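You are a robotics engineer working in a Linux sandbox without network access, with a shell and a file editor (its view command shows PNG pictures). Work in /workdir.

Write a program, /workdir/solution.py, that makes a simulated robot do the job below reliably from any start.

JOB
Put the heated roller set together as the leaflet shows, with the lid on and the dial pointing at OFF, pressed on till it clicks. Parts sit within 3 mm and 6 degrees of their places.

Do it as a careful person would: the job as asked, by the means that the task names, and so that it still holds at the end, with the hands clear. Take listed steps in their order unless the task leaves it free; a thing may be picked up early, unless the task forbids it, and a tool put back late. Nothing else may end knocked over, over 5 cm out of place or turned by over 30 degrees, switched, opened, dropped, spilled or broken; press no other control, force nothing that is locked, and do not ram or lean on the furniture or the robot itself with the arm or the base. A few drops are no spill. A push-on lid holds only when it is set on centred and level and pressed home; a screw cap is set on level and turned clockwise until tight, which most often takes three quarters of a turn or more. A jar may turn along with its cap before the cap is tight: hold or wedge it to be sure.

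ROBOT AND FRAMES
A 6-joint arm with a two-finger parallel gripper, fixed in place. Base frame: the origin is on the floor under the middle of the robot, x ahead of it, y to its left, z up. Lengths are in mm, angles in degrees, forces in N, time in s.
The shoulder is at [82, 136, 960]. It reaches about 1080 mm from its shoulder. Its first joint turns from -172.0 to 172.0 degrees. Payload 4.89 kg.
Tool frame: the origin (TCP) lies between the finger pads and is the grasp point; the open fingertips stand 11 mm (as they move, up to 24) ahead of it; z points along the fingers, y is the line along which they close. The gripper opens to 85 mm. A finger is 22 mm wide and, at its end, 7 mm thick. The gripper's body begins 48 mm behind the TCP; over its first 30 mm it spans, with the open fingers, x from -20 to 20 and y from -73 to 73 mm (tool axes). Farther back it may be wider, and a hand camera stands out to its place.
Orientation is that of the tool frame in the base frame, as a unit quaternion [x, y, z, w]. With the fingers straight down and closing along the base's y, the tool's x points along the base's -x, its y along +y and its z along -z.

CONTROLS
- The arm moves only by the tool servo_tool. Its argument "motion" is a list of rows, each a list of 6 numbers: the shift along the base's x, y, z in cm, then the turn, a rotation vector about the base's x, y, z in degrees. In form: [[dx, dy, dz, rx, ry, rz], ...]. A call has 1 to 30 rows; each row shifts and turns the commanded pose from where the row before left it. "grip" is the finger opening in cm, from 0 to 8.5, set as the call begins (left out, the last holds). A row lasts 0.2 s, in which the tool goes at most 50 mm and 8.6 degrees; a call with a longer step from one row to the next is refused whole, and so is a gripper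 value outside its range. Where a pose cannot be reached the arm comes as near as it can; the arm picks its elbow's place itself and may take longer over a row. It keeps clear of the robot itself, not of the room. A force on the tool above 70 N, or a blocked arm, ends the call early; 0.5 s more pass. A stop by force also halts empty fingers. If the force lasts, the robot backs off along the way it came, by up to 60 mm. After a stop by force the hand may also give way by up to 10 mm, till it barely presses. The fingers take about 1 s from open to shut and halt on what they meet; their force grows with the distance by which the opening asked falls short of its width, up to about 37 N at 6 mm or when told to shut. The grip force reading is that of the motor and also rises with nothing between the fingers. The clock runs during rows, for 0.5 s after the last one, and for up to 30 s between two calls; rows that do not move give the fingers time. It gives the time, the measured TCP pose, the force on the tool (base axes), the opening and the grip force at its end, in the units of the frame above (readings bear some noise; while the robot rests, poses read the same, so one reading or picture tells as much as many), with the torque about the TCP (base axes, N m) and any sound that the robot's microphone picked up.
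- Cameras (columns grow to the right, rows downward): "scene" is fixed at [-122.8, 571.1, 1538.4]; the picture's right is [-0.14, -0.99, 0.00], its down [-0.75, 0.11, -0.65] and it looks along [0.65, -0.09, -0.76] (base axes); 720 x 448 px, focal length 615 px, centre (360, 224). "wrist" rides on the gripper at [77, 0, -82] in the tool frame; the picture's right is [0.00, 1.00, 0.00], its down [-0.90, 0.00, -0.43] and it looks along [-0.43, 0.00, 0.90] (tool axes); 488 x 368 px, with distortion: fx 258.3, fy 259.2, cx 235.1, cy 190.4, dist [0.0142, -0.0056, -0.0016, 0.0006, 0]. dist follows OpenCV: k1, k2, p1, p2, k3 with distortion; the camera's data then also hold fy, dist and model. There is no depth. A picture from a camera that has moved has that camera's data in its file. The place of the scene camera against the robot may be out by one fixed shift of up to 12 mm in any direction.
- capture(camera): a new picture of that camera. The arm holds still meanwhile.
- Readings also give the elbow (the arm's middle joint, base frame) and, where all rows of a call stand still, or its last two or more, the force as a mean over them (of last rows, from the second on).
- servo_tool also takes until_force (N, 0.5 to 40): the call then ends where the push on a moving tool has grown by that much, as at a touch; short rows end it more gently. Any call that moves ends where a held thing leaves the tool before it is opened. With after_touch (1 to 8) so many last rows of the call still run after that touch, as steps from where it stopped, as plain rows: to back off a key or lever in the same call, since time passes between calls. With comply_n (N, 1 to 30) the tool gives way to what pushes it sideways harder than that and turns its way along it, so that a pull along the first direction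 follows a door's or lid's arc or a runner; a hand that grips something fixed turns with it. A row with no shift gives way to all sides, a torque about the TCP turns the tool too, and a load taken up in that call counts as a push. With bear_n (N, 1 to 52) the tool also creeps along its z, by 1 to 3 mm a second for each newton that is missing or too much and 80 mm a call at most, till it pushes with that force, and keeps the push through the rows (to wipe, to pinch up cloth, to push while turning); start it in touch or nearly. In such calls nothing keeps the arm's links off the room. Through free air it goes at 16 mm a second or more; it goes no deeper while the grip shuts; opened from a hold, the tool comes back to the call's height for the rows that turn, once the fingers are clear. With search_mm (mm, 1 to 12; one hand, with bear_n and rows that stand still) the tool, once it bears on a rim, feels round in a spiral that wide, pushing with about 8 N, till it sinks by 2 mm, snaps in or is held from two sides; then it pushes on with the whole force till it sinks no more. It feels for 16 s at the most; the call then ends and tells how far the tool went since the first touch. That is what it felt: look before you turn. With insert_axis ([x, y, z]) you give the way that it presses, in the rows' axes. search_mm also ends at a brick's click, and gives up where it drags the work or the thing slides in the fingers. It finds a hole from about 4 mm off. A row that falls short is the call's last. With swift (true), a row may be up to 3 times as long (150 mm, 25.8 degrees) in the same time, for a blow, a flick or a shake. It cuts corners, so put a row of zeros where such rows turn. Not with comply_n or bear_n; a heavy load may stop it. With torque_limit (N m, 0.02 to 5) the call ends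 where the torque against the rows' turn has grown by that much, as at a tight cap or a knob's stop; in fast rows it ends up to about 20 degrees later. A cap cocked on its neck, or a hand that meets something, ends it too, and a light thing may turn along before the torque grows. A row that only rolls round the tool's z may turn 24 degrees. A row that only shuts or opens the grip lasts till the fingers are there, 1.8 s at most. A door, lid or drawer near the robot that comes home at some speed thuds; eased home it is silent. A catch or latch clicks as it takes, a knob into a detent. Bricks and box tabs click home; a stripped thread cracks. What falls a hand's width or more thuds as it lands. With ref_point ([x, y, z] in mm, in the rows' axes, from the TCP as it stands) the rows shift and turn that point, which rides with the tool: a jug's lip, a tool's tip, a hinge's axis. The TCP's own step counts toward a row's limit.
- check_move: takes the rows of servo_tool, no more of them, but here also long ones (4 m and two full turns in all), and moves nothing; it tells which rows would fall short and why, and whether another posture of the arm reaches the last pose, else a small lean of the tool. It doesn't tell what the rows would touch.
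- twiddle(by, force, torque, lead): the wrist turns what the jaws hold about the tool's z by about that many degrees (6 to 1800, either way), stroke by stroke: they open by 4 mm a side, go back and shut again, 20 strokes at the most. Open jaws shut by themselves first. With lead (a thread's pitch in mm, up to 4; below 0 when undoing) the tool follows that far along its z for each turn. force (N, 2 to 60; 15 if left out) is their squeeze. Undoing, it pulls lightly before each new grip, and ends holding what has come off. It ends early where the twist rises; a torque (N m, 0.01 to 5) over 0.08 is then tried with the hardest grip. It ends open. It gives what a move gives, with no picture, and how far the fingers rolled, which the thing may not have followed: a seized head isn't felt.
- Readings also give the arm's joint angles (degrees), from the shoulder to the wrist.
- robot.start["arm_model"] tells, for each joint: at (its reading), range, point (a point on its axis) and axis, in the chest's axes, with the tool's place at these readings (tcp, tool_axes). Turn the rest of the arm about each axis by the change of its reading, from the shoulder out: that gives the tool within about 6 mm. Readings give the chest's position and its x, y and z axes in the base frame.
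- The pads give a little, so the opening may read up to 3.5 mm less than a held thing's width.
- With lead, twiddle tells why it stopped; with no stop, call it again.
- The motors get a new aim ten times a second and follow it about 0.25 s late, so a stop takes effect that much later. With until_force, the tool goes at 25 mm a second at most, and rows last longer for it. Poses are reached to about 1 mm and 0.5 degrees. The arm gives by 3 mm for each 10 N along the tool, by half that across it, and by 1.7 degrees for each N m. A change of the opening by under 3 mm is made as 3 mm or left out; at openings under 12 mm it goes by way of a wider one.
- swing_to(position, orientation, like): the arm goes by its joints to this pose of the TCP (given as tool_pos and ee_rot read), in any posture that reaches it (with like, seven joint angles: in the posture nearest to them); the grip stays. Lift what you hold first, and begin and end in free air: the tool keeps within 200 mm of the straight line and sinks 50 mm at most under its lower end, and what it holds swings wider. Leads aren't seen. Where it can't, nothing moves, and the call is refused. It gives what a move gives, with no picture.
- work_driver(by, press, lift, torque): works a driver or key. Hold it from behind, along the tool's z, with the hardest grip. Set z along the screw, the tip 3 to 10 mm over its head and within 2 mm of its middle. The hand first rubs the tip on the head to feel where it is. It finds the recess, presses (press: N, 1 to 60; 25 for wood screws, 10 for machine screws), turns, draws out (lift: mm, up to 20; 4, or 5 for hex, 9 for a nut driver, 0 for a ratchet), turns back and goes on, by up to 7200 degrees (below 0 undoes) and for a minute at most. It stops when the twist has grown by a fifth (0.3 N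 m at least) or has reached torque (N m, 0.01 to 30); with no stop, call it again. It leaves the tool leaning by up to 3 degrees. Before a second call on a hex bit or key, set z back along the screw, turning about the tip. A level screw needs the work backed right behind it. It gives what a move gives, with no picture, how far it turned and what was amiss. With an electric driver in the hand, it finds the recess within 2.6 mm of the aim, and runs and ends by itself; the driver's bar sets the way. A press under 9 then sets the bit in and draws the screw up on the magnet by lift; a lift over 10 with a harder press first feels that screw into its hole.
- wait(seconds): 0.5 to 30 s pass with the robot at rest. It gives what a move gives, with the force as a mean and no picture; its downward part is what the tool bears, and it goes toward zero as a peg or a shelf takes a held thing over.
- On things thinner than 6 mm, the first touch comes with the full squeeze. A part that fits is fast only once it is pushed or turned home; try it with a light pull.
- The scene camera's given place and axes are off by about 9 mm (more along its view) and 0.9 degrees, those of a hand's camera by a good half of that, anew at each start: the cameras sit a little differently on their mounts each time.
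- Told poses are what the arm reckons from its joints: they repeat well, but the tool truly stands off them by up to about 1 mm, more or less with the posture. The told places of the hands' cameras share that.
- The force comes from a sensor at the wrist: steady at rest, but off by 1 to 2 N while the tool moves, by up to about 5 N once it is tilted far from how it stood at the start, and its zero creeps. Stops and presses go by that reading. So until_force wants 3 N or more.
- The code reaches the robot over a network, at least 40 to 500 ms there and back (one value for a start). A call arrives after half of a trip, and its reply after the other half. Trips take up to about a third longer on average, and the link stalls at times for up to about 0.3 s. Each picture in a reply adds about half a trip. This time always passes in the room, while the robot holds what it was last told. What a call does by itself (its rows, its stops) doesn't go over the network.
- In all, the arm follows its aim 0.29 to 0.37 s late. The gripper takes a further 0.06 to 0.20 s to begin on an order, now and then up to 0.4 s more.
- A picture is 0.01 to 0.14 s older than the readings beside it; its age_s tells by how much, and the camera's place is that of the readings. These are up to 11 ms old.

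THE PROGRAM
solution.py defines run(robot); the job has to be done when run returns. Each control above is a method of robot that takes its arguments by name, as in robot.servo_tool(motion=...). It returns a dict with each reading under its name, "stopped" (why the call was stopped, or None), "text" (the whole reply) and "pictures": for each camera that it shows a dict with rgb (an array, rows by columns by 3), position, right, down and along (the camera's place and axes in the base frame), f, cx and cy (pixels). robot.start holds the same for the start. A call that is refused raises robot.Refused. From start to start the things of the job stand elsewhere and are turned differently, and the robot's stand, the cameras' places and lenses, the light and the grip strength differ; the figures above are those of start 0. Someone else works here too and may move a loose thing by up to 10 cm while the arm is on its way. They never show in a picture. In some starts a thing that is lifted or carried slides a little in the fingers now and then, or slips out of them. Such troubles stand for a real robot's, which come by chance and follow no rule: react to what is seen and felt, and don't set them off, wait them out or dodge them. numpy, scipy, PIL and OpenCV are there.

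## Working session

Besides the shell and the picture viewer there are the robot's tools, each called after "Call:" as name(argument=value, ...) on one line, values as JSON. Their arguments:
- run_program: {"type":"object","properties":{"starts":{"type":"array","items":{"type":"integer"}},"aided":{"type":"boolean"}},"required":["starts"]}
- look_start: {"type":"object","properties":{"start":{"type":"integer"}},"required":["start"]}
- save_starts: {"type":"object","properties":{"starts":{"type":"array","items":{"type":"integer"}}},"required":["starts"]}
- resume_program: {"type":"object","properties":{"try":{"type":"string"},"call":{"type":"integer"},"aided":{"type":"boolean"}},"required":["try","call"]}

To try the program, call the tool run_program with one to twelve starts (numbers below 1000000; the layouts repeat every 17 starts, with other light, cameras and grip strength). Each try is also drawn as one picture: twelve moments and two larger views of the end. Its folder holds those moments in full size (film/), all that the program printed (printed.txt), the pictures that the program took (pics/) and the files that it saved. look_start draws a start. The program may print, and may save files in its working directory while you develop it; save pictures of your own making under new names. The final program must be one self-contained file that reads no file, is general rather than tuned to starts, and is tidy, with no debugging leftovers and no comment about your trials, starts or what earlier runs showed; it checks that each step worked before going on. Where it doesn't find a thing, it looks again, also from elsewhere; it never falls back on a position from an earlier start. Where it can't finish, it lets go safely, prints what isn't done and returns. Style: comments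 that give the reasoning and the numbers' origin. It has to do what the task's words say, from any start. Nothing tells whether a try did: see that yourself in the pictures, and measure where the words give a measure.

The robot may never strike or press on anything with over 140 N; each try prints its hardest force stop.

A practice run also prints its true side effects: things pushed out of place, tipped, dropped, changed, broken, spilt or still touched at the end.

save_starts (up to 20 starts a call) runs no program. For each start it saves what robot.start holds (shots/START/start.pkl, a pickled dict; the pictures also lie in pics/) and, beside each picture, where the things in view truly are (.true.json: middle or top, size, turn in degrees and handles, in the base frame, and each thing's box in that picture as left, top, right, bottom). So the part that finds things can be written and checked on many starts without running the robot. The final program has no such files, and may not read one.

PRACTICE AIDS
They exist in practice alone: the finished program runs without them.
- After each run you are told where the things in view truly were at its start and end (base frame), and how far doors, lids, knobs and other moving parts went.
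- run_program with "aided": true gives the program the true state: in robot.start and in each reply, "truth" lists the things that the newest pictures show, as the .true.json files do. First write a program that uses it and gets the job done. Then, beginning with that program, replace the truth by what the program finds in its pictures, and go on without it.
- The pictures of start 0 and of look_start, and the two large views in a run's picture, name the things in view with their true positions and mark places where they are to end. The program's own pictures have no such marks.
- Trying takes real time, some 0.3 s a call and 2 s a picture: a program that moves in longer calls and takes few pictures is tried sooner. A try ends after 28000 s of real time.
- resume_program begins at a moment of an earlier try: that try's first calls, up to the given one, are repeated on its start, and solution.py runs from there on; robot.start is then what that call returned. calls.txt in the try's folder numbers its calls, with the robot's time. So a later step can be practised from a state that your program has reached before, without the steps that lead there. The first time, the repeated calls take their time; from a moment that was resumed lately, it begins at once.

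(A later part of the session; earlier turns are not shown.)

View /tmp/m.png

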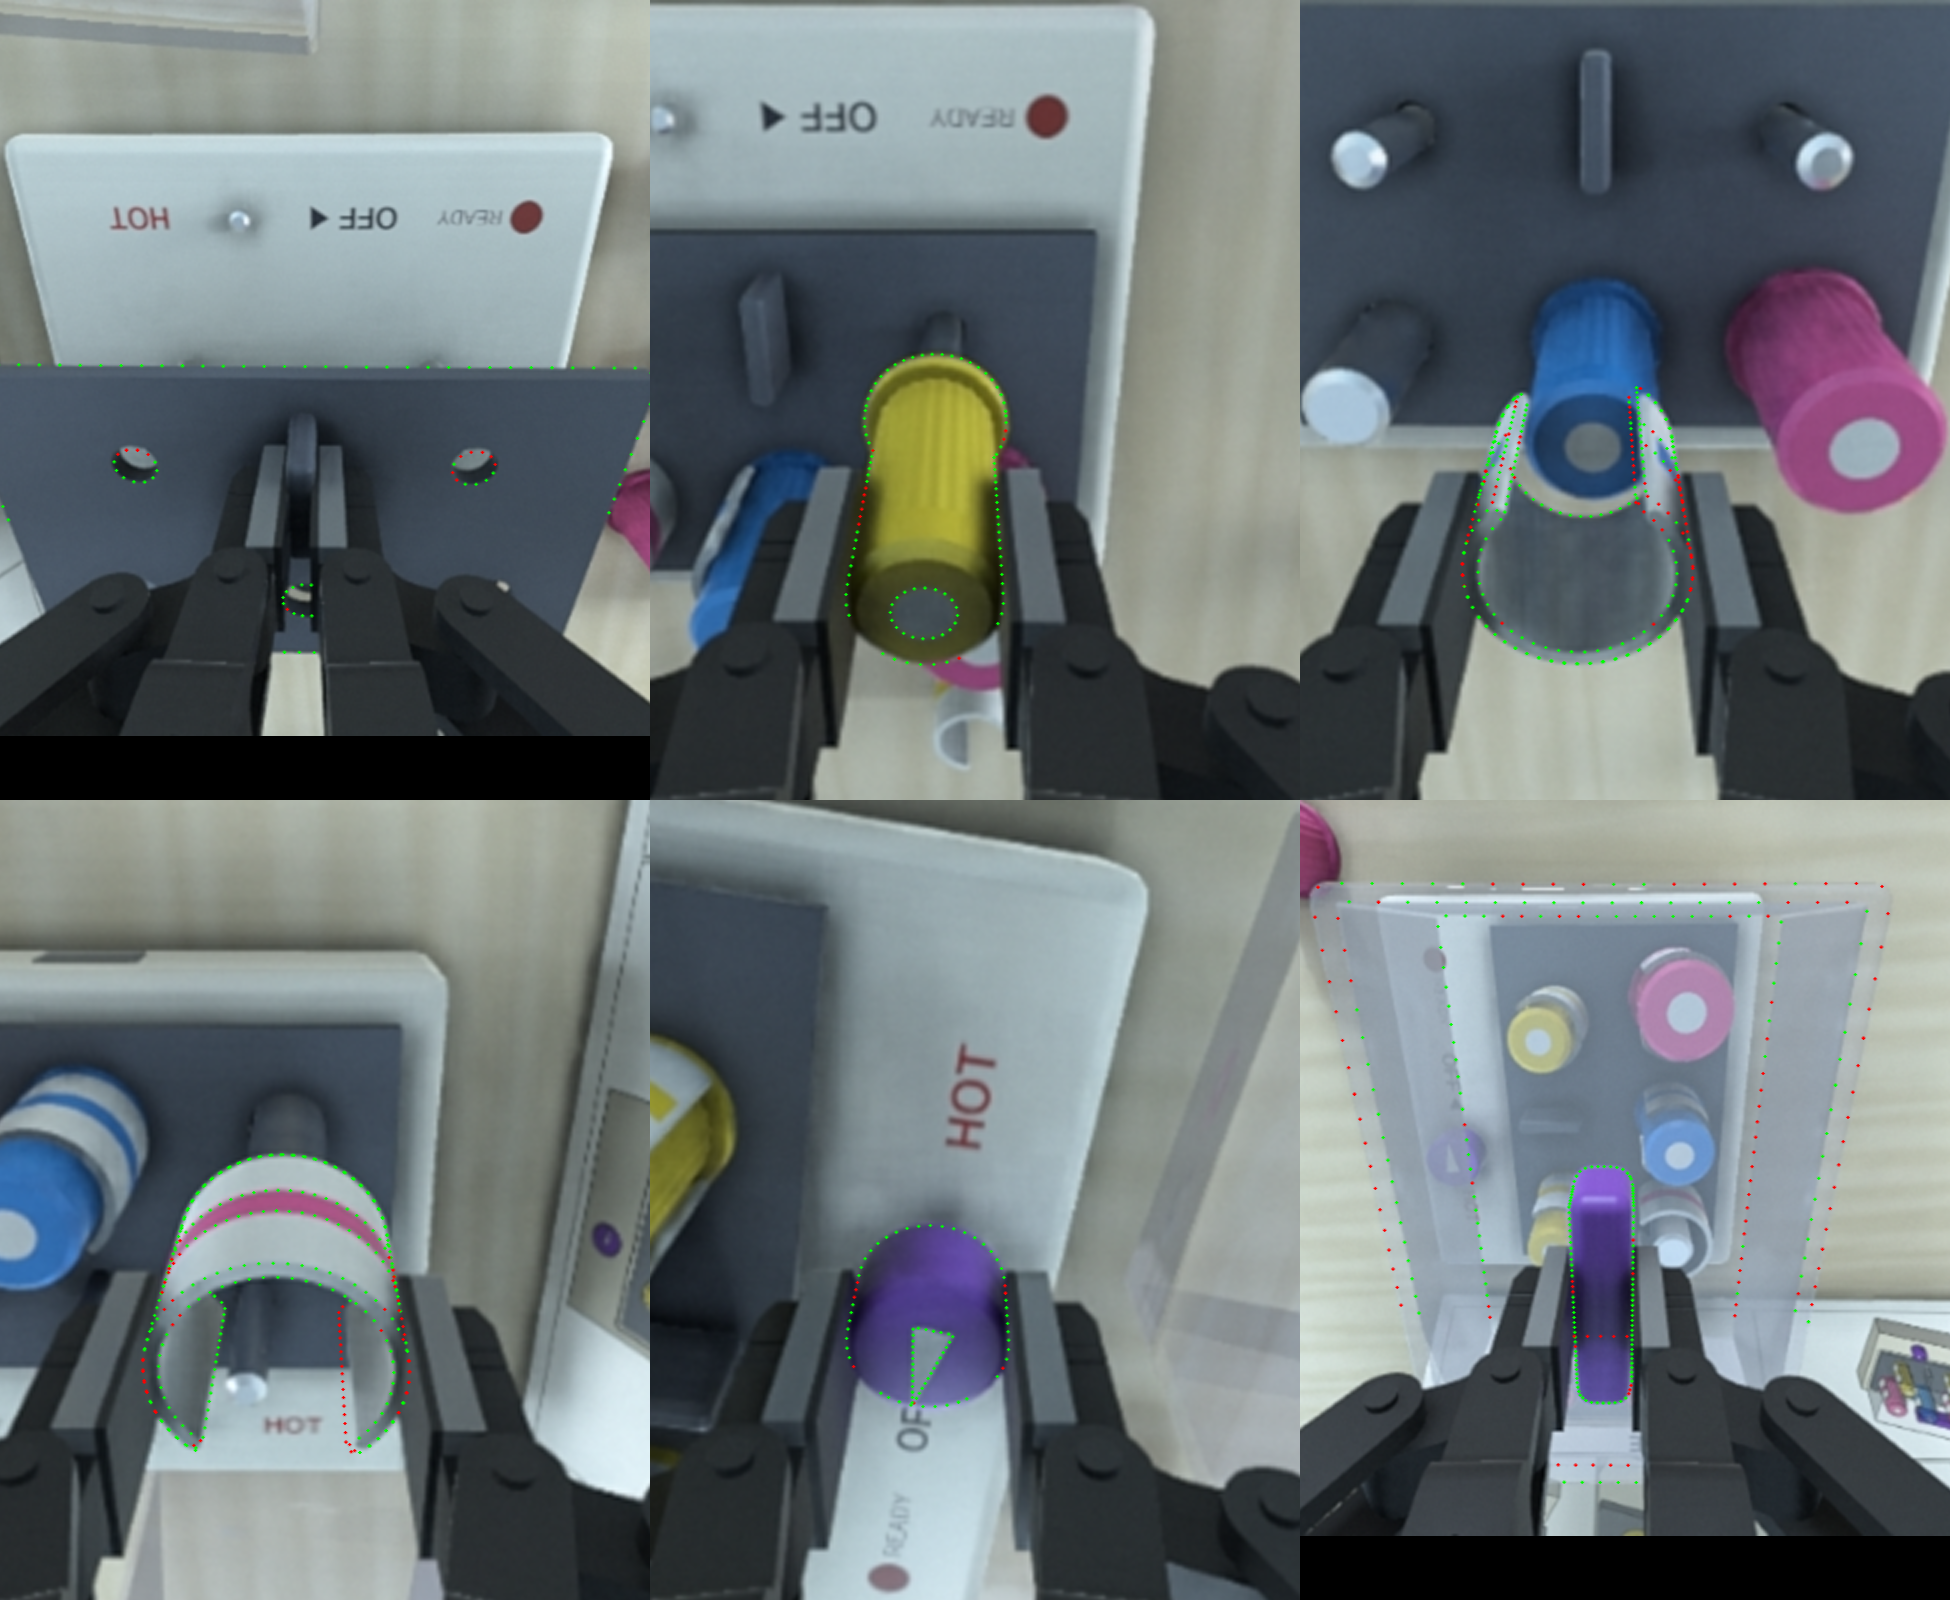

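```bash
cd /workdir; ls; ls src dev; wc -l src/*; cat src/a_head.py src/b_geom.py src/c_parts.py
```

```text
dev
pics
runs
shots
solution.py
src
start0
dev:
build.py
cal0.py
d0.py
lg.py
lib0.py
mech0.py
mont.py
pk.py
t_find.py
t_survey.py
v0.py

src:
a_head.py
b_geom.py
c_parts.py
d_view.py
e_arm.py
f_fit.py
g_calibrate.py
h_find.py
   18 src/a_head.py
   65 src/b_geom.py
  212 src/c_parts.py
  144 src/d_view.py
  174 src/e_arm.py
  126 src/f_fit.py
   57 src/g_calibrate.py
  178 src/h_find.py
  974 total
"""Puts the heated roller set together: guard, back rollers, their clamps, front
rollers, their clamps, dial (at OFF, pressed till it snaps), lid.

The scene camera only says roughly where the set lies.  All measuring is done with
the wrist camera, by fitting the parts' known outlines to its pictures; the camera's
mount is calibrated on the base's printed marks first.  Every part is measured before
it is taken, again in the fingers before it is fitted, and once more in its seat.

Lengths are in mm, angles in degrees, forces in N.  Poses are 4 x 4 matrices.
"""
import itertools

import cv2
import numpy as np
from scipy import ndimage
from scipy.optimize import least_squares
from scipy.spatial.transform import Rotation


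# ---------------------------------------------------------------- geometry

UP = np.array([0.0, 0.0, 1.0])
inv = np.linalg.inv
norm = np.linalg.norm


def shift(x, y=0.0, z=0.0):
    T = np.eye(4)
    T[:3, 3] = (x, y, z) if np.isscalar(x) else x
    return T


def turn(rotvec):
    """A rotation by a vector in degrees; a plain number turns about z."""
    T = np.eye(4)
    vector = rotvec * UP if np.isscalar(rotvec) else rotvec
    T[:3, :3] = cv2.Rodrigues(np.radians(np.asarray(vector, float)))[0]
    return T


def rotvec(T):
    return Rotation.from_matrix(T[..., :3, :3]).as_rotvec(degrees=True)


def motion(six):
    return shift(six[:3]) @ turn(six[3:6])


def apply(T, points):
    return np.asarray(points, float) @ T[:3, :3].T + T[:3, 3]


def wrap(angle):
    return (angle + 180.0) % 360.0 - 180.0


def heading(vector):
    return float(np.degrees(np.arctan2(vector[1], vector[0])))


def direction(angle):
    a = np.radians(angle)
    return np.stack([np.cos(a), np.sin(a), np.zeros_like(a)], -1)


def unit(v):
    return v / (norm(v, axis=-1, keepdims=True) + 1e-9)


def tilt(T):
    """Angle between a part's axis and the vertical."""
    return float(np.degrees(np.arccos(np.clip(T[2, 2], -1, 1))))


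def hand(yaw, lean=0.0):
    """Fingers down with the camera on the side of `yaw`.  A lean tips the fingers about
    their closing line towards that side, so the camera comes over them."""
    return turn(yaw) @ turn([0, -lean, 0]) @ np.diag([1.0, -1.0, -1.0, 1.0])


class Failed(Exception):
    """A step that cannot be finished."""

# ---------------------------------------------------------------- the parts
# Sizes are those of the set itself, measured in close pictures and between the fingers.
# A part's frame stands in the middle of its foot, turned as the base is when it is fitted:
# x to the right, y to the back.

def arc(radius, z, x=0.0, y=0.0, gap=0.0):
    """Points anticlockwise round a circle that is open by twice `gap` towards -y."""
    return np.array([x, y, z]) + radius * direction(np.linspace(gap - 90, 270 - gap, 41))


def block(x, y, half_x, half_y, low, high, rounding=0.0):
    """A solid as middle, half sizes of its core, radius about z, and rounding of all edges."""
    core = np.array([half_x, half_y, (high - low) / 2]) - rounding
    return (x, y, (low + high) / 2, *core, 0.0, rounding)


def drum(radius, low, high, x=0.0, y=0.0, rounding=0.0):
    return (x, y, (low + high) / 2, 0, 0, (high - low) / 2 - rounding, radius - rounding, rounding)


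def corners(x, y, half_x, half_y, low, high, rounding=0.0):
    """Points on a box that is rounded on all its edges."""
    signs = np.array(list(itertools.product((-1, 1), repeat=3)))
    ball = unit(np.array(list(itertools.product((0, 0.5, 1), repeat=3))[1:]))
    half = np.array([half_x, half_y, (high - low) / 2]) - rounding
    points = signs[:, None] * (half + rounding * ball) + (x, y, (low + high) / 2)
    return np.unique(points.reshape(-1, 3), axis=0)


class Outline:
    """A line to be found in pictures, with the look `shade` on its left (None: any look).
    With `hull`, the points span a convex body and the line is its silhouette; a `joined`
    one does not show in front of the rest of its part."""

    def __init__(self, points, shade, hull=False, joined=False, weight=1.0, step=2.0):
        self.points, self.shade = np.array(points, float), shade
        self.hull, self.joined, self.weight, self.step = hull, joined, weight, step

    def trace(self, eye):
        """Evenly spaced points and tangents, as seen from `eye`."""
        points = self.points
        if self.hull:
            sight = unit(points.mean(0) - eye)
            right = unit(np.cross(sight, np.eye(3)[abs(sight).argmin()]))
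            seen = (points - eye) @ np.column_stack([right, np.cross(right, sight), sight])
            flat = (1000 * seen[:, :2] / seen[:, 2:]).astype(np.float32)
            order = cv2.convexHull(flat, returnPoints=False).ravel()
            points = points[[*order, order[0]]]
        steps = np.diff(points, axis=0)
        ends = np.cumsum(norm(steps, axis=1))
        count = max(round(ends[-1] / self.step), 1)
        along = (np.arange(count) + 0.5) * ends[-1] / count
        i = np.searchsorted(ends, along)
        tangents = unit(steps[i])
        return points[i + 1] - tangents * (ends[i] - along)[:, None], tangents


class Kind:
    """Shape, look and ways to hold a part.  A hold is (spins, width, point): the directions
    in which the camera may lie, the width between the pads, and where their middle goes."""

    def __init__(self, name, solids, outlines=(), holds=(), colour=None, bore=0.0):
        self.name, self.outlines, self.holds = name, list(outlines), holds
        self.colour, self.bore = colour, bore
        self.solids = np.array(solids, float)
        half = self.solids[:, 3:6] + self.solids[:, 7:] + self.solids[:, 6:7] * (1, 1, 0)
        low, high = (self.solids[:, :3] - half).min(0), (self.solids[:, :3] + half).max(0)
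        self.middle, self.half = (low + high) / 2, (high - low) / 2
        self.radius, self.height = self.half[0], high[2]

    def distance(self, points):
        """Distance of points from the surface; negative inside."""
        d = abs(points[..., None, :] - self.solids[:, :3]) - self.solids[:, 3:6]
        side = (np.hypot(*np.maximum(d[..., :2], 0).T).T + np.minimum(d[..., :2].max(-1), 0)
                - self.solids[:, 6])
        outside = np.hypot(np.maximum(side, 0), np.maximum(d[..., 2], 0))
        result = (outside + np.minimum(np.maximum(side, d[..., 2]), 0) - self.solids[:, 7]).min(-1)
        if self.bore:
            x, y = points[..., 0], points[..., 1]
            in_gap = -y * np.sin(np.radians(GAP)) - abs(x) * np.cos(np.radians(GAP))
            result = np.maximum(result, np.maximum(self.bore - np.hypot(x, y), in_gap))
        return result


GAP = 40.0  # half the opening of a clamp
ANY_SPIN = np.arange(0.0, 360.0, 10.0)


def roller(size, colour, radius, disc):
    body = np.vstack([arc(radius, 4), arc(radius, 53.7), arc(radius - 1.5, 56)])
    flange = np.vstack([arc(radius + 3, 0), arc(radius + 3, 3), arc(radius + 2.3, 4)])
    return Kind(size + " roller", [drum(radius, 0, 56, rounding=2), drum(radius + 3, 0, 4)],
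                [Outline(arc(disc, 56), "light", weight=2, step=1.5),
                 Outline(body, colour, hull=True, joined=True),
                 Outline(flange, colour, hull=True, joined=True)],
                [(ANY_SPIN, 2 * radius, (0, 0, 45))], colour)


def clamp(size, colour, radius):
    bore = radius - 2.3
    outer, inner = arc(radius, 36, gap=GAP), arc(bore, 36, gap=GAP)
    drop = 36 * UP
    outlines = [Outline([*outer, *inner[::-1], outer[0]], None),
                Outline(outer - drop, None), Outline(inner - drop, None),
                Outline([*outer, *(outer - drop)], None, hull=True),
                Outline(outer - 22 * UP, colour), Outline(outer[::-1] - 15 * UP, colour)]
    outlines += [Outline([end, end - drop], None) for end in (*outer[[0, -1]], *inner[[0, -1]])]
    # The pads have to bear on the wall: at least 15 degrees from the edges of the gap.
    spins = np.add.outer([90, 270], np.arange(-35, 36, 7)).ravel()
    return Kind(size + " clamp", [drum(radius, 0, 36)], outlines,
                [(spins, 2 * radius, (0, 0, 28))], colour, bore)


ROLLERS = [roller("large", "pink", 17.0, 7.0), roller("medium", "blue", 14.0, 5.7),
           roller("small", "yellow", 11.5, 4.8)]
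CLAMPS = [clamp("large", "pink", 19.7), clamp("medium", "blue", 16.7), clamp("small", "yellow", 14.5)]

DECK = 38.0  # height of the base's top
# Posts, in the order in which they get their rollers: x, y, radius, size of roller.
POSTS = [(0, 46.3, 7.0, 1), (-54, 46.3, 9.5, 0), (54, 46.3, 9.5, 0),
         (-44, -6.7, 5.0, 2), (44, -6.7, 5.0, 2)]
SHAFT = (21.5, -60.5)
MIDDLE = 19.8  # y of the guard's and the lid's middle
LAMP = np.array([-69.8, -60.5, DECK])

BASE = Kind(
    "base",
    [block(0, 0, 95, 85, 3, DECK, 6), drum(3, 0, DECK + 9, *SHAFT)]
    + [drum(r, 0, DECK + 48, x, y) for x, y, r, _ in POSTS],
    [Outline(arc(4.9, DECK, *LAMP[:2]), "dark", weight=2, step=1.5),
     Outline([(-6.6, -60.5, DECK), (-0.9, -63.9, DECK), (-0.9, -57.1, DECK), (-6.6, -60.5, DECK)],
             "dark", weight=2, step=1.5),
     Outline(arc(3.6, DECK, -25.3, -60.5), "dark", weight=2, step=1.5),   # the O of OFF
     Outline(arc(3.6, DECK, 54.7, -60.5), "dark", weight=2, step=1.5),    # the O of HOT
     Outline(corners(0, 0, 95, 85, 3, DECK, 6), None, hull=True, weight=0.5, step=8)])

GUARD = Kind(
    "guard", [block(0, 0, 83, 53, 0, 6), block(0, -26.5, 3, 15, 0, 28, 2)],
    [Outline(corners(0, 0, 83, 53, 0, 6), "slate", hull=True, step=5)]
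    + [Outline(arc(r + 0.5, 6, x, y - MIDDLE), None, step=3) for x, y, r, _ in POSTS],
    [((90, 270), 6, (0, -26.5, 19)), ((0, 180), 30, (0, -26.5, 19))])

DIAL = Kind(
    "dial", [drum(13, 0, 17, rounding=1.5)],
    [Outline([(-11.5, 0, 17), (4.7, -3.2, 17), (4.7, 3.2, 17), (-11.5, 0, 17)], "light", step=1.2),
     Outline([*arc(12.95, 0), *arc(12.95, 15.3), *arc(11.5, 17)], "purple", hull=True)],
    [(ANY_SPIN, 26, (0, 0, 15))], "purple")

# The lid is clear, so its inner edges show too.
LID = Kind(
    "lid", [block(0, 0, 87.5, 57.5, 0, 70.5, 4), block(0, 0, 30, 7, 70, 90, 4.5)],
    [Outline(corners(0, 0, 30, 7, 70, 90, 4.5), "purple", hull=True, step=1.5),
     Outline(corners(0, 0, 87.5, 57.5, -4, 70.5, 4).clip((-99, -99, 0)), None, hull=True, step=6)]
    + [Outline(np.array([(1, 1, 1), (-1, 1, 1), (-1, -1, 1), (1, -1, 1), (1, 1, 1)]) * (84.4, 54.4, z),
               None, step=6) for z in (1, 64.5)],
    [((0, 180), 14, (0, 0, 87)), ((90, 270), 60, (0, 0, 87))], "purple")


class Thing:
    """A part, or anything else in the way, with its pose."""

    def __init__(self, kind, pose):
        self.kind, self.pose = kind, pose

    @property
    def place(self):
        return self.pose[:3, 3]

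    def distance(self, points):
        return self.kind.distance(apply(inv(self.pose), points))


# ---------------------------------------------------------------- the hand

def fingertip(width):
    """How far the fingertips stand ahead of the TCP: they swing on 57 mm links, from
    11 mm when open to 24 mm when shut."""
    return 24.0 - 57.0 + np.sqrt(57.0 ** 2 - (width / 2 - 6.0) ** 2)


def hand_balls(width):
    """The hand as balls (x, y, z, radius) in the tool frame.  Sizes are the given ones;
    those of the links and the camera are read off pictures and rounded up."""
    tip, half = fingertip(width), width / 2
    balls = []
    for side in (-1, 1):
        balls += [(x, side * (half + 3.5), tip - 3.5 - z, 3.5)
                  for x in (-7.5, 0, 7.5) for z in (0, 7.5, 15, 22.5, 30)]
        balls += [(x, side * (half + 8), tip - z, 5) for x in (-3, 3) for z in (11, 19, 27)]
        balls += [(x, side * (half + 10), tip - 42, 9) for x in (-8, 8)]
        balls += [(x, side * (0.7 * half + 25), tip - 55, 11) for x in (-8, 8)]
    balls += [(0, y, -66, 22) for y in (-52, -26, 0, 26, 52)]
    balls += [(0, 0, z, 44) for z in (-110, -150, -195)]
    balls += [(45, 0, -110, 20), (83, 0, -95, 28)]
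    return np.array(balls, float)


def fingers(width):
    """What of the hand can hide things from its camera, in the tool frame."""
    tip, half = fingertip(width), width / 2
    return Kind("fingers", [solid for side in (-1, 1) for solid in (
        block(0, side * (half + 4), 11, 3.7, tip - 39, tip + 0.5),
        block(0, side * (half + 8), 7, 7.5, tip - 40, tip - 6),
        block(0, side * (half + 41), 16, 40, -75, tip - 35))] + [block(0, 0, 22, 50, -90, -48)])


# Edges of the fully open pads that the hand's camera sees, in the tool frame.
PAD_EDGES = np.array([[(-10.45, 42.5, -24), (-10.45, 42.5, -1)], [(-5, 42.6, 11), (6, 42.6, 11)],
                      [(8.45, 43.5, 11), (8.45, 48.5, 11)], [(11, 49.3, -24), (11, 49.3, -1)],
                      [(11, 44.05, -24), (11, 44.05, -1)], [(11, 44.5, -26.2), (11, 48, -26.2)]])
PADS = Kind("pads", [drum(1, 0, 1)],
            [Outline(edge * (1, side, 1), None, step=1) for edge in PAD_EDGES for side in (-1, 1)])
```

```bash
cd /workdir; cat src/d_view.py src/e_arm.py
```

```text
# ---------------------------------------------------------------- pictures

# Hue range and least saturation of the parts' colours; daylight shifts hues by 15 degrees.
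COLOURS = {"pink": (300, 348, 0.36), "blue": (198, 225, 0.52),
           "yellow": (42, 75, 0.48), "purple": (240, 285, 0.36)}


class View:
    """One picture with its camera.  For the hand's camera, `tool` and `width` say where the
    fingers were."""

    def __init__(self, picture, tool=None, width=None):
        self.picture = picture
        self.rgb = picture["rgb"].astype(np.float32)
        self.hsv = cv2.cvtColor(self.rgb / 255, cv2.COLOR_RGB2HSV)
        self.told = shift(picture["position"])
        axes = np.column_stack([picture[k] for k in ("right", "down", "along")])
        self.told[:3, :3] = Rotation.from_matrix(axes).as_matrix()
        self.camera = self.told
        self.focal = np.array([picture["f"], picture.get("fy", picture["f"])])
        self.centre = np.array([picture["cx"], picture["cy"]])
        self.lens = np.array(picture.get("dist", np.zeros(5)), float)
        self.tool, self.width = tool, width
        self.hand = [Thing(fingers(width), tool)] if width is not None else []
        self.cache = {}

    def correct(self, mount, fix):
        """Applies a calibration: the camera's told pose on the tool, and its true pose in the
        frame of the told one.  The camera's pose is told more finely than the tool's."""
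        self.camera, self.tool = self.told @ fix, self.told @ inv(mount)
        for thing in self.hand:
            thing.pose = self.tool
        return self

    @property
    def eye(self):
        return self.camera[:3, 3]

    def bend(self, x, y):
        k1, k2, p1, p2, k3 = self.lens
        r2 = np.minimum(x * x + y * y, 2.5)
        gain = 1 + r2 * (k1 + r2 * (k2 + r2 * k3))
        return np.stack([x * gain + 2 * p1 * x * y + p2 * (r2 + 2 * x * x),
                         y * gain + p1 * (r2 + 2 * y * y) + 2 * p2 * x * y], -1)

    def project(self, points, camera=None):
        camera = self.camera if camera is None else camera
        q = (np.asarray(points, float) - camera[:3, 3]) @ camera[:3, :3]
        depth = np.maximum(q[..., 2], 1.0)
        return self.bend(q[..., 0] / depth, q[..., 1] / depth) * self.focal + self.centre

    def ray(self, pixels):
        xy = seen = (np.asarray(pixels, float) - self.centre) / self.focal
        for _ in range(3):
            xy = xy + seen - self.bend(xy[..., 0], xy[..., 1])
        return unit(np.concatenate([xy, np.ones_like(xy[..., :1])], -1) @ self.camera[:3, :3].T)

    def on_level(self, pixels, z):
        ray = self.ray(pixels)
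        return self.eye + ray * (z - self.eye[2]) / np.minimum(ray[..., 2:], -0.02)

    def scale(self, point):
        """Pixels per mm at a point."""
        return self.focal[0] / max((point - self.eye) @ self.camera[:3, 2], 1.0)

    def inside(self, pixels, margin=2):
        size = np.array(self.rgb.shape[1::-1])
        return ((pixels >= margin) & (pixels <= size - 1 - margin)).all(-1)

    def sample(self, image, pixels):
        maps = pixels.reshape(-1, pixels.shape[-2], 2).astype(np.float32)
        values = cv2.remap(image, maps, None, cv2.INTER_LINEAR, borderMode=cv2.BORDER_REPLICATE)
        return values.reshape(pixels.shape[:-1] + image.shape[2:])

    def clear(self):
        """Where the hand is not in the way."""
        mask = np.ones(self.rgb.shape[:2], np.uint8)
        for thing in self.hand:
            for x, y, z, a, b, c, *_ in thing.kind.solids:
                pixels = self.project(apply(thing.pose, corners(x, y, a + 1, b + 1, z - c, z + c + 1)))
                cv2.fillConvexPoly(mask, cv2.convexHull(pixels.clip(-3000, 3000).astype(np.int32)), 0)
        return mask > 0

    def colour(self, name):
        return has_colour(self.hsv, name)

    def shade(self, name):
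        """A picture that is high where a surface has the named look."""
        red, green, blue = np.moveaxis(self.rgb, -1, 0)
        peak = self.rgb.max(-1) + 15
        if name in ("light", "dark", "slate"):
            light = np.log(self.rgb.min(-1) + 15)
            return {"light": light, "dark": -light, "slate": (blue - red) / peak - light / 2}[name]
        return 2 * {"pink": red - green, "blue": blue - red, "purple": blue - green,
                    "yellow": np.minimum(red, green) - blue}[name] / peak

    def slopes(self, name):
        """Gradients of a shade; for None, of the three colours relative to the brightness."""
        if name not in self.cache:
            image = cv2.GaussianBlur(self.shade(name) if name else self.rgb, (0, 0), 0.6)
            level = 1 if name else cv2.blur(self.rgb.mean(-1), (7, 7))[..., None] + 20
            self.cache[name] = [cv2.Sobel(image, -1, *order, scale=1 / 8) / level
                                for order in ((1, 0), (0, 1))]
        return self.cache[name]

    def across(self, name, pixels, normals):
        dx, dy = (self.sample(slope, pixels) for slope in self.slopes(name))
        if name:
            return -(dx * normals[..., 0] + dy * normals[..., 1])
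        return norm(dx * normals[..., :1] + dy * normals[..., 1:], axis=-1)


def has_colour(hsv, name):
    low, high, saturation = COLOURS[name]
    return (hsv[..., 0] > low) & (hsv[..., 0] < high) & (hsv[..., 1] > saturation) & (hsv[..., 2] > 0.1)


def blobs(mask, least=4):
    """Connected patches of a mask, each as its pixels (column, row)."""
    labels, _ = ndimage.label(mask)
    for number, box in enumerate(ndimage.find_objects(labels), 1):
        rows, columns = np.nonzero(labels[box] == number)
        if len(rows) >= least:
            yield np.column_stack([columns + box[1].start, rows + box[0].start])


def rough_centre(view, table):
    """Middle of the densest group of roller-sized coloured spots within the arm's reach."""
    spots = []
    for name in COLOURS:
        for pixels in blobs(view.colour(name)):
            point = view.on_level(pixels.mean(0), table + 30)
            area = len(pixels) / view.scale(point) ** 2
            # A dial shows about 550 square mm, a large roller about 2300.
            if 350 < area < 3200 and 300 < norm(point[:2]) < 1250:
                spots.append(point)
    if len(spots) < 3:
        return None
    spots = np.array(spots)
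    near = norm(spots - spots[:, None], axis=-1) < 420
    group = spots[near[near.sum(1).argmax()]]
    return (group.min(0) + group.max(0)) / 2


# ---------------------------------------------------------------- arm

class Arm:
    """Moves the tool, and keeps count of the commanded pose that the rows start from."""

    ROLL_LIMIT = 170.0   # the last joint ends at 175
    ELBOW_SPARE = 7.0    # this much short of full stretch leaves the elbow bent by 15 degrees

    def __init__(self, robot):
        self.robot = robot
        model = robot.start["arm_model"]
        point = np.array(model["point"]) + robot.start["chest position"]
        across = np.array(model["axis"][1])
        flat = lambda v: norm(v - across * (v @ across))
        self.root = point[0]
        self.offset = (point[6] - point[0]) @ across
        self.stretch = flat(point[3] - point[1]) + flat(point[4] - point[3])
        self.wrist = abs((point[6] - point[5]) @ model["axis"][5])
        self.hand = (np.array(model["tcp"]) - model["point"][5]) @ model["axis"][6]
        self.reading = robot.start
        self.opening = robot.start["gripper_width"]
        self.goal = self.pose
        self.heard = []

    @property
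    def pose(self):
        T = shift(self.reading["tool_pos"])
        T[:3, :3] = Rotation.from_quat(self.reading["ee_rot"]).as_matrix()
        return T

    @property
    def width(self):
        return self.reading["gripper_width"]

    @property
    def force(self):
        return np.array(self.reading["ft_force"], float)

    def posture(self, T):
        """For tool poses: stretch to spare, last joint's angle, and balls round the wrist."""
        z = T[..., :3, 2]
        centre = T[..., :3, 3] - self.hand * z
        d = centre - self.root
        r = np.maximum(np.hypot(d[..., 0], d[..., 1]), self.offset + 1)
        first = np.degrees(np.arctan2(d[..., 1], d[..., 0]) - np.arcsin(self.offset / r))
        out, across = direction(first), direction(first + 90)
        back = unit(np.cross(across, z))
        joint = centre + self.wrist * back
        spare = self.stretch - np.hypot(((joint - self.root) * out).sum(-1),
                                        joint[..., 2] - self.root[2])
        y = T[..., :3, 1]
        zero = np.cross(z, back)
        roll = np.degrees(np.arctan2((np.cross(zero, y) * z).sum(-1), (zero * y).sum(-1)))
        forearm = joint - self.offset * across
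        return spare, roll, np.stack([centre, joint, forearm, forearm - 120 * out], -2)

    def reaches(self, T):
        spare, roll, _ = self.posture(T)
        return (spare > self.ELBOW_SPARE) & (abs(roll) < self.ROLL_LIMIT)

    def inward(self, point):
        """Heading from a point to the arm's first axis."""
        return heading(self.root - point[:3])

    def call(self, rows, **options):
        self.reading = self.robot.servo_tool(motion=rows, **options)
        self.heard += [line for line in self.reading["text"].splitlines()
                       if line.startswith("heard")]
        return self.reading["stopped"]

    def follow(self, path, speed=200.0, until_force=None):
        """Goes through finely spaced poses; False if something stopped it on the way.
        A last row of zeros lets the arm, which is 0.35 s late, come to rest."""
        path = np.array([self.goal, *path])
        steps = np.maximum(norm(np.diff(path[:, :3, 3], axis=0), axis=1) / (0.2 * speed),
                           norm(rotvec(path[1:] @ inv(path[:-1])), axis=1) / 7.5)
        clock = np.concatenate([[0], np.cumsum(steps + 1e-9)])
        # Two rows each to gather and to lose speed keep a held part from being jerked.
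        ramp = 0 if until_force else 2
        count = int(np.ceil(clock[-1])) + ramp
        pace = np.minimum(np.arange(1, count + 1), np.arange(count, 0, -1)).clip(0, ramp + 1)
        poses = [self.goal]
        for s in np.interp(np.cumsum(pace) / pace.sum() * clock[-1], clock, range(len(path))):
            i = min(int(s), len(path) - 2)
            poses.append(between(path[i], path[i + 1], s - i))
        poses.append(poses[-1])
        options = {"until_force": until_force} if until_force else {}
        for i in range(0, len(poses) - 1, 30):
            part = poses[i:i + 31]
            rows = [[*((b[:3, 3] - a[:3, 3]) / 10).tolist(), *rotvec(b @ inv(a)).tolist()]
                    for a, b in zip(part, part[1:])]
            stopped = self.call(rows, **options)
            if stopped:
                self.resume(part, stopped)
                return False
        self.goal = poses[-1]
        return True

    def resume(self, poses, reason):
        """Works out where the commanded pose lies after a stop."""
        self.goal = self.pose
        if "row's line" in reason:
            a, b = poses[0], poses[-1]
            way = b[:3, 3] - a[:3, 3]
            self.goal = between(a, b, (self.goal[:3, 3] - a[:3, 3]) @ way / (way @ way + 1e-9))

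    def settle(self):
        """In free air: lets the count of the commanded pose creep towards the reading.  The
        joints move in steps worth about 1 mm, so one reading is trusted by a fifth only."""
        off = norm(self.pose[:3, 3] - self.goal[:3, 3])
        self.goal = between(self.goal, self.pose, 0.2 if off < 2.5 else 1.0)

    def line(self, goal, speed=200.0, until_force=None):
        return self.follow([goal], speed, until_force)

    def rise(self, height, speed=100.0, until_force=None):
        return self.line(shift(0, 0, height) @ self.goal, speed, until_force)

    def travel(self, goal, height, room):
        """Up to `height`, across, and down to the goal.  `room(poses)` gives the free space
        round the hand; where that or the reach runs out, the way bends towards the robot."""
        a, b = (shift(0, 0, max(0.0, height - T[2, 3])) @ T for T in (self.goal, goal))
        path = self.swing(a, b)
        need = min(12.0, room(np.array([a, b])).min() - 1)
        pulls = np.array([direction(self.inward(T[:3, 3])) for T in path])
        bend = np.zeros(len(path))
        for _ in range(40):
            bent = path.copy()
            bent[:, :3, 3] += bend[:, None] * pulls
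            bad = (self.posture(bent)[0] < self.ELBOW_SPARE - 1) | (room(bent) < need)
            if not bad.any():
                break
            bend[bad] += 8
            index = np.arange(len(bend))
            bend = (bend - 6.0 * abs(index - index[:, None])).max(1)
        else:
            raise Failed("no clear way for the hand")
        for leg in (bent[:1], bent[1:], [goal]):
            far = max(norm(T[:3, 3] - self.goal[:3, 3]) + norm(rotvec(T @ inv(self.goal)))
                      for T in leg)
            if far > 0.05 and not self.follow(leg):
                raise Failed("the arm was stopped on its way: " + self.reading["stopped"])
        self.settle()

    def swing(self, a, b):
        """Poses from a to b, turned about the vertical the way that the last joint allows."""
        q = Rotation.from_matrix((b @ inv(a))[:3, :3]).as_quat()
        twist = wrap(2 * np.degrees(np.arctan2(q[2], q[3])))
        for angle in (twist, twist - np.copysign(360, twist)):
            count = 2 + int(max(norm(b[:3, 3] - a[:3, 3]) / 15, abs(angle) / 4, 4))
            unturned = turn(-angle) @ b
            path = np.array([turn(s * angle) @ between(a, unturned, s)
                             for s in np.linspace(0, 1, count)])
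            path[:, :3, 3] = np.linspace(a[:3, 3], b[:3, 3], count)
            roll = self.posture(path)[1]
            if abs(np.diff(roll)).max() < 90 and abs(roll[1:-1]).max() < self.ROLL_LIMIT + 4:
                return path
        middle = (a[:3, 3] + b[:3, 3]) / 2
        via = shift(middle) @ hand(self.inward(middle))
        if np.allclose(via[:3, :3], a[:3, :3], atol=0.1) or np.allclose(via[:3, :3], b[:3, :3], atol=0.1):
            raise Failed("the wrist cannot turn that way")
        return np.concatenate([self.swing(a, via), self.swing(via, b)[1:]])

    def grip(self, width):
        self.opening = width
        self.call([[0.0] * 6] * 2, grip=width / 10)


def between(a, b, share):
    T = turn(share * rotvec(b @ inv(a))) @ a
    T[:3, 3] = a[:3, 3] + share * (b[:3, 3] - a[:3, 3])
    return T
```

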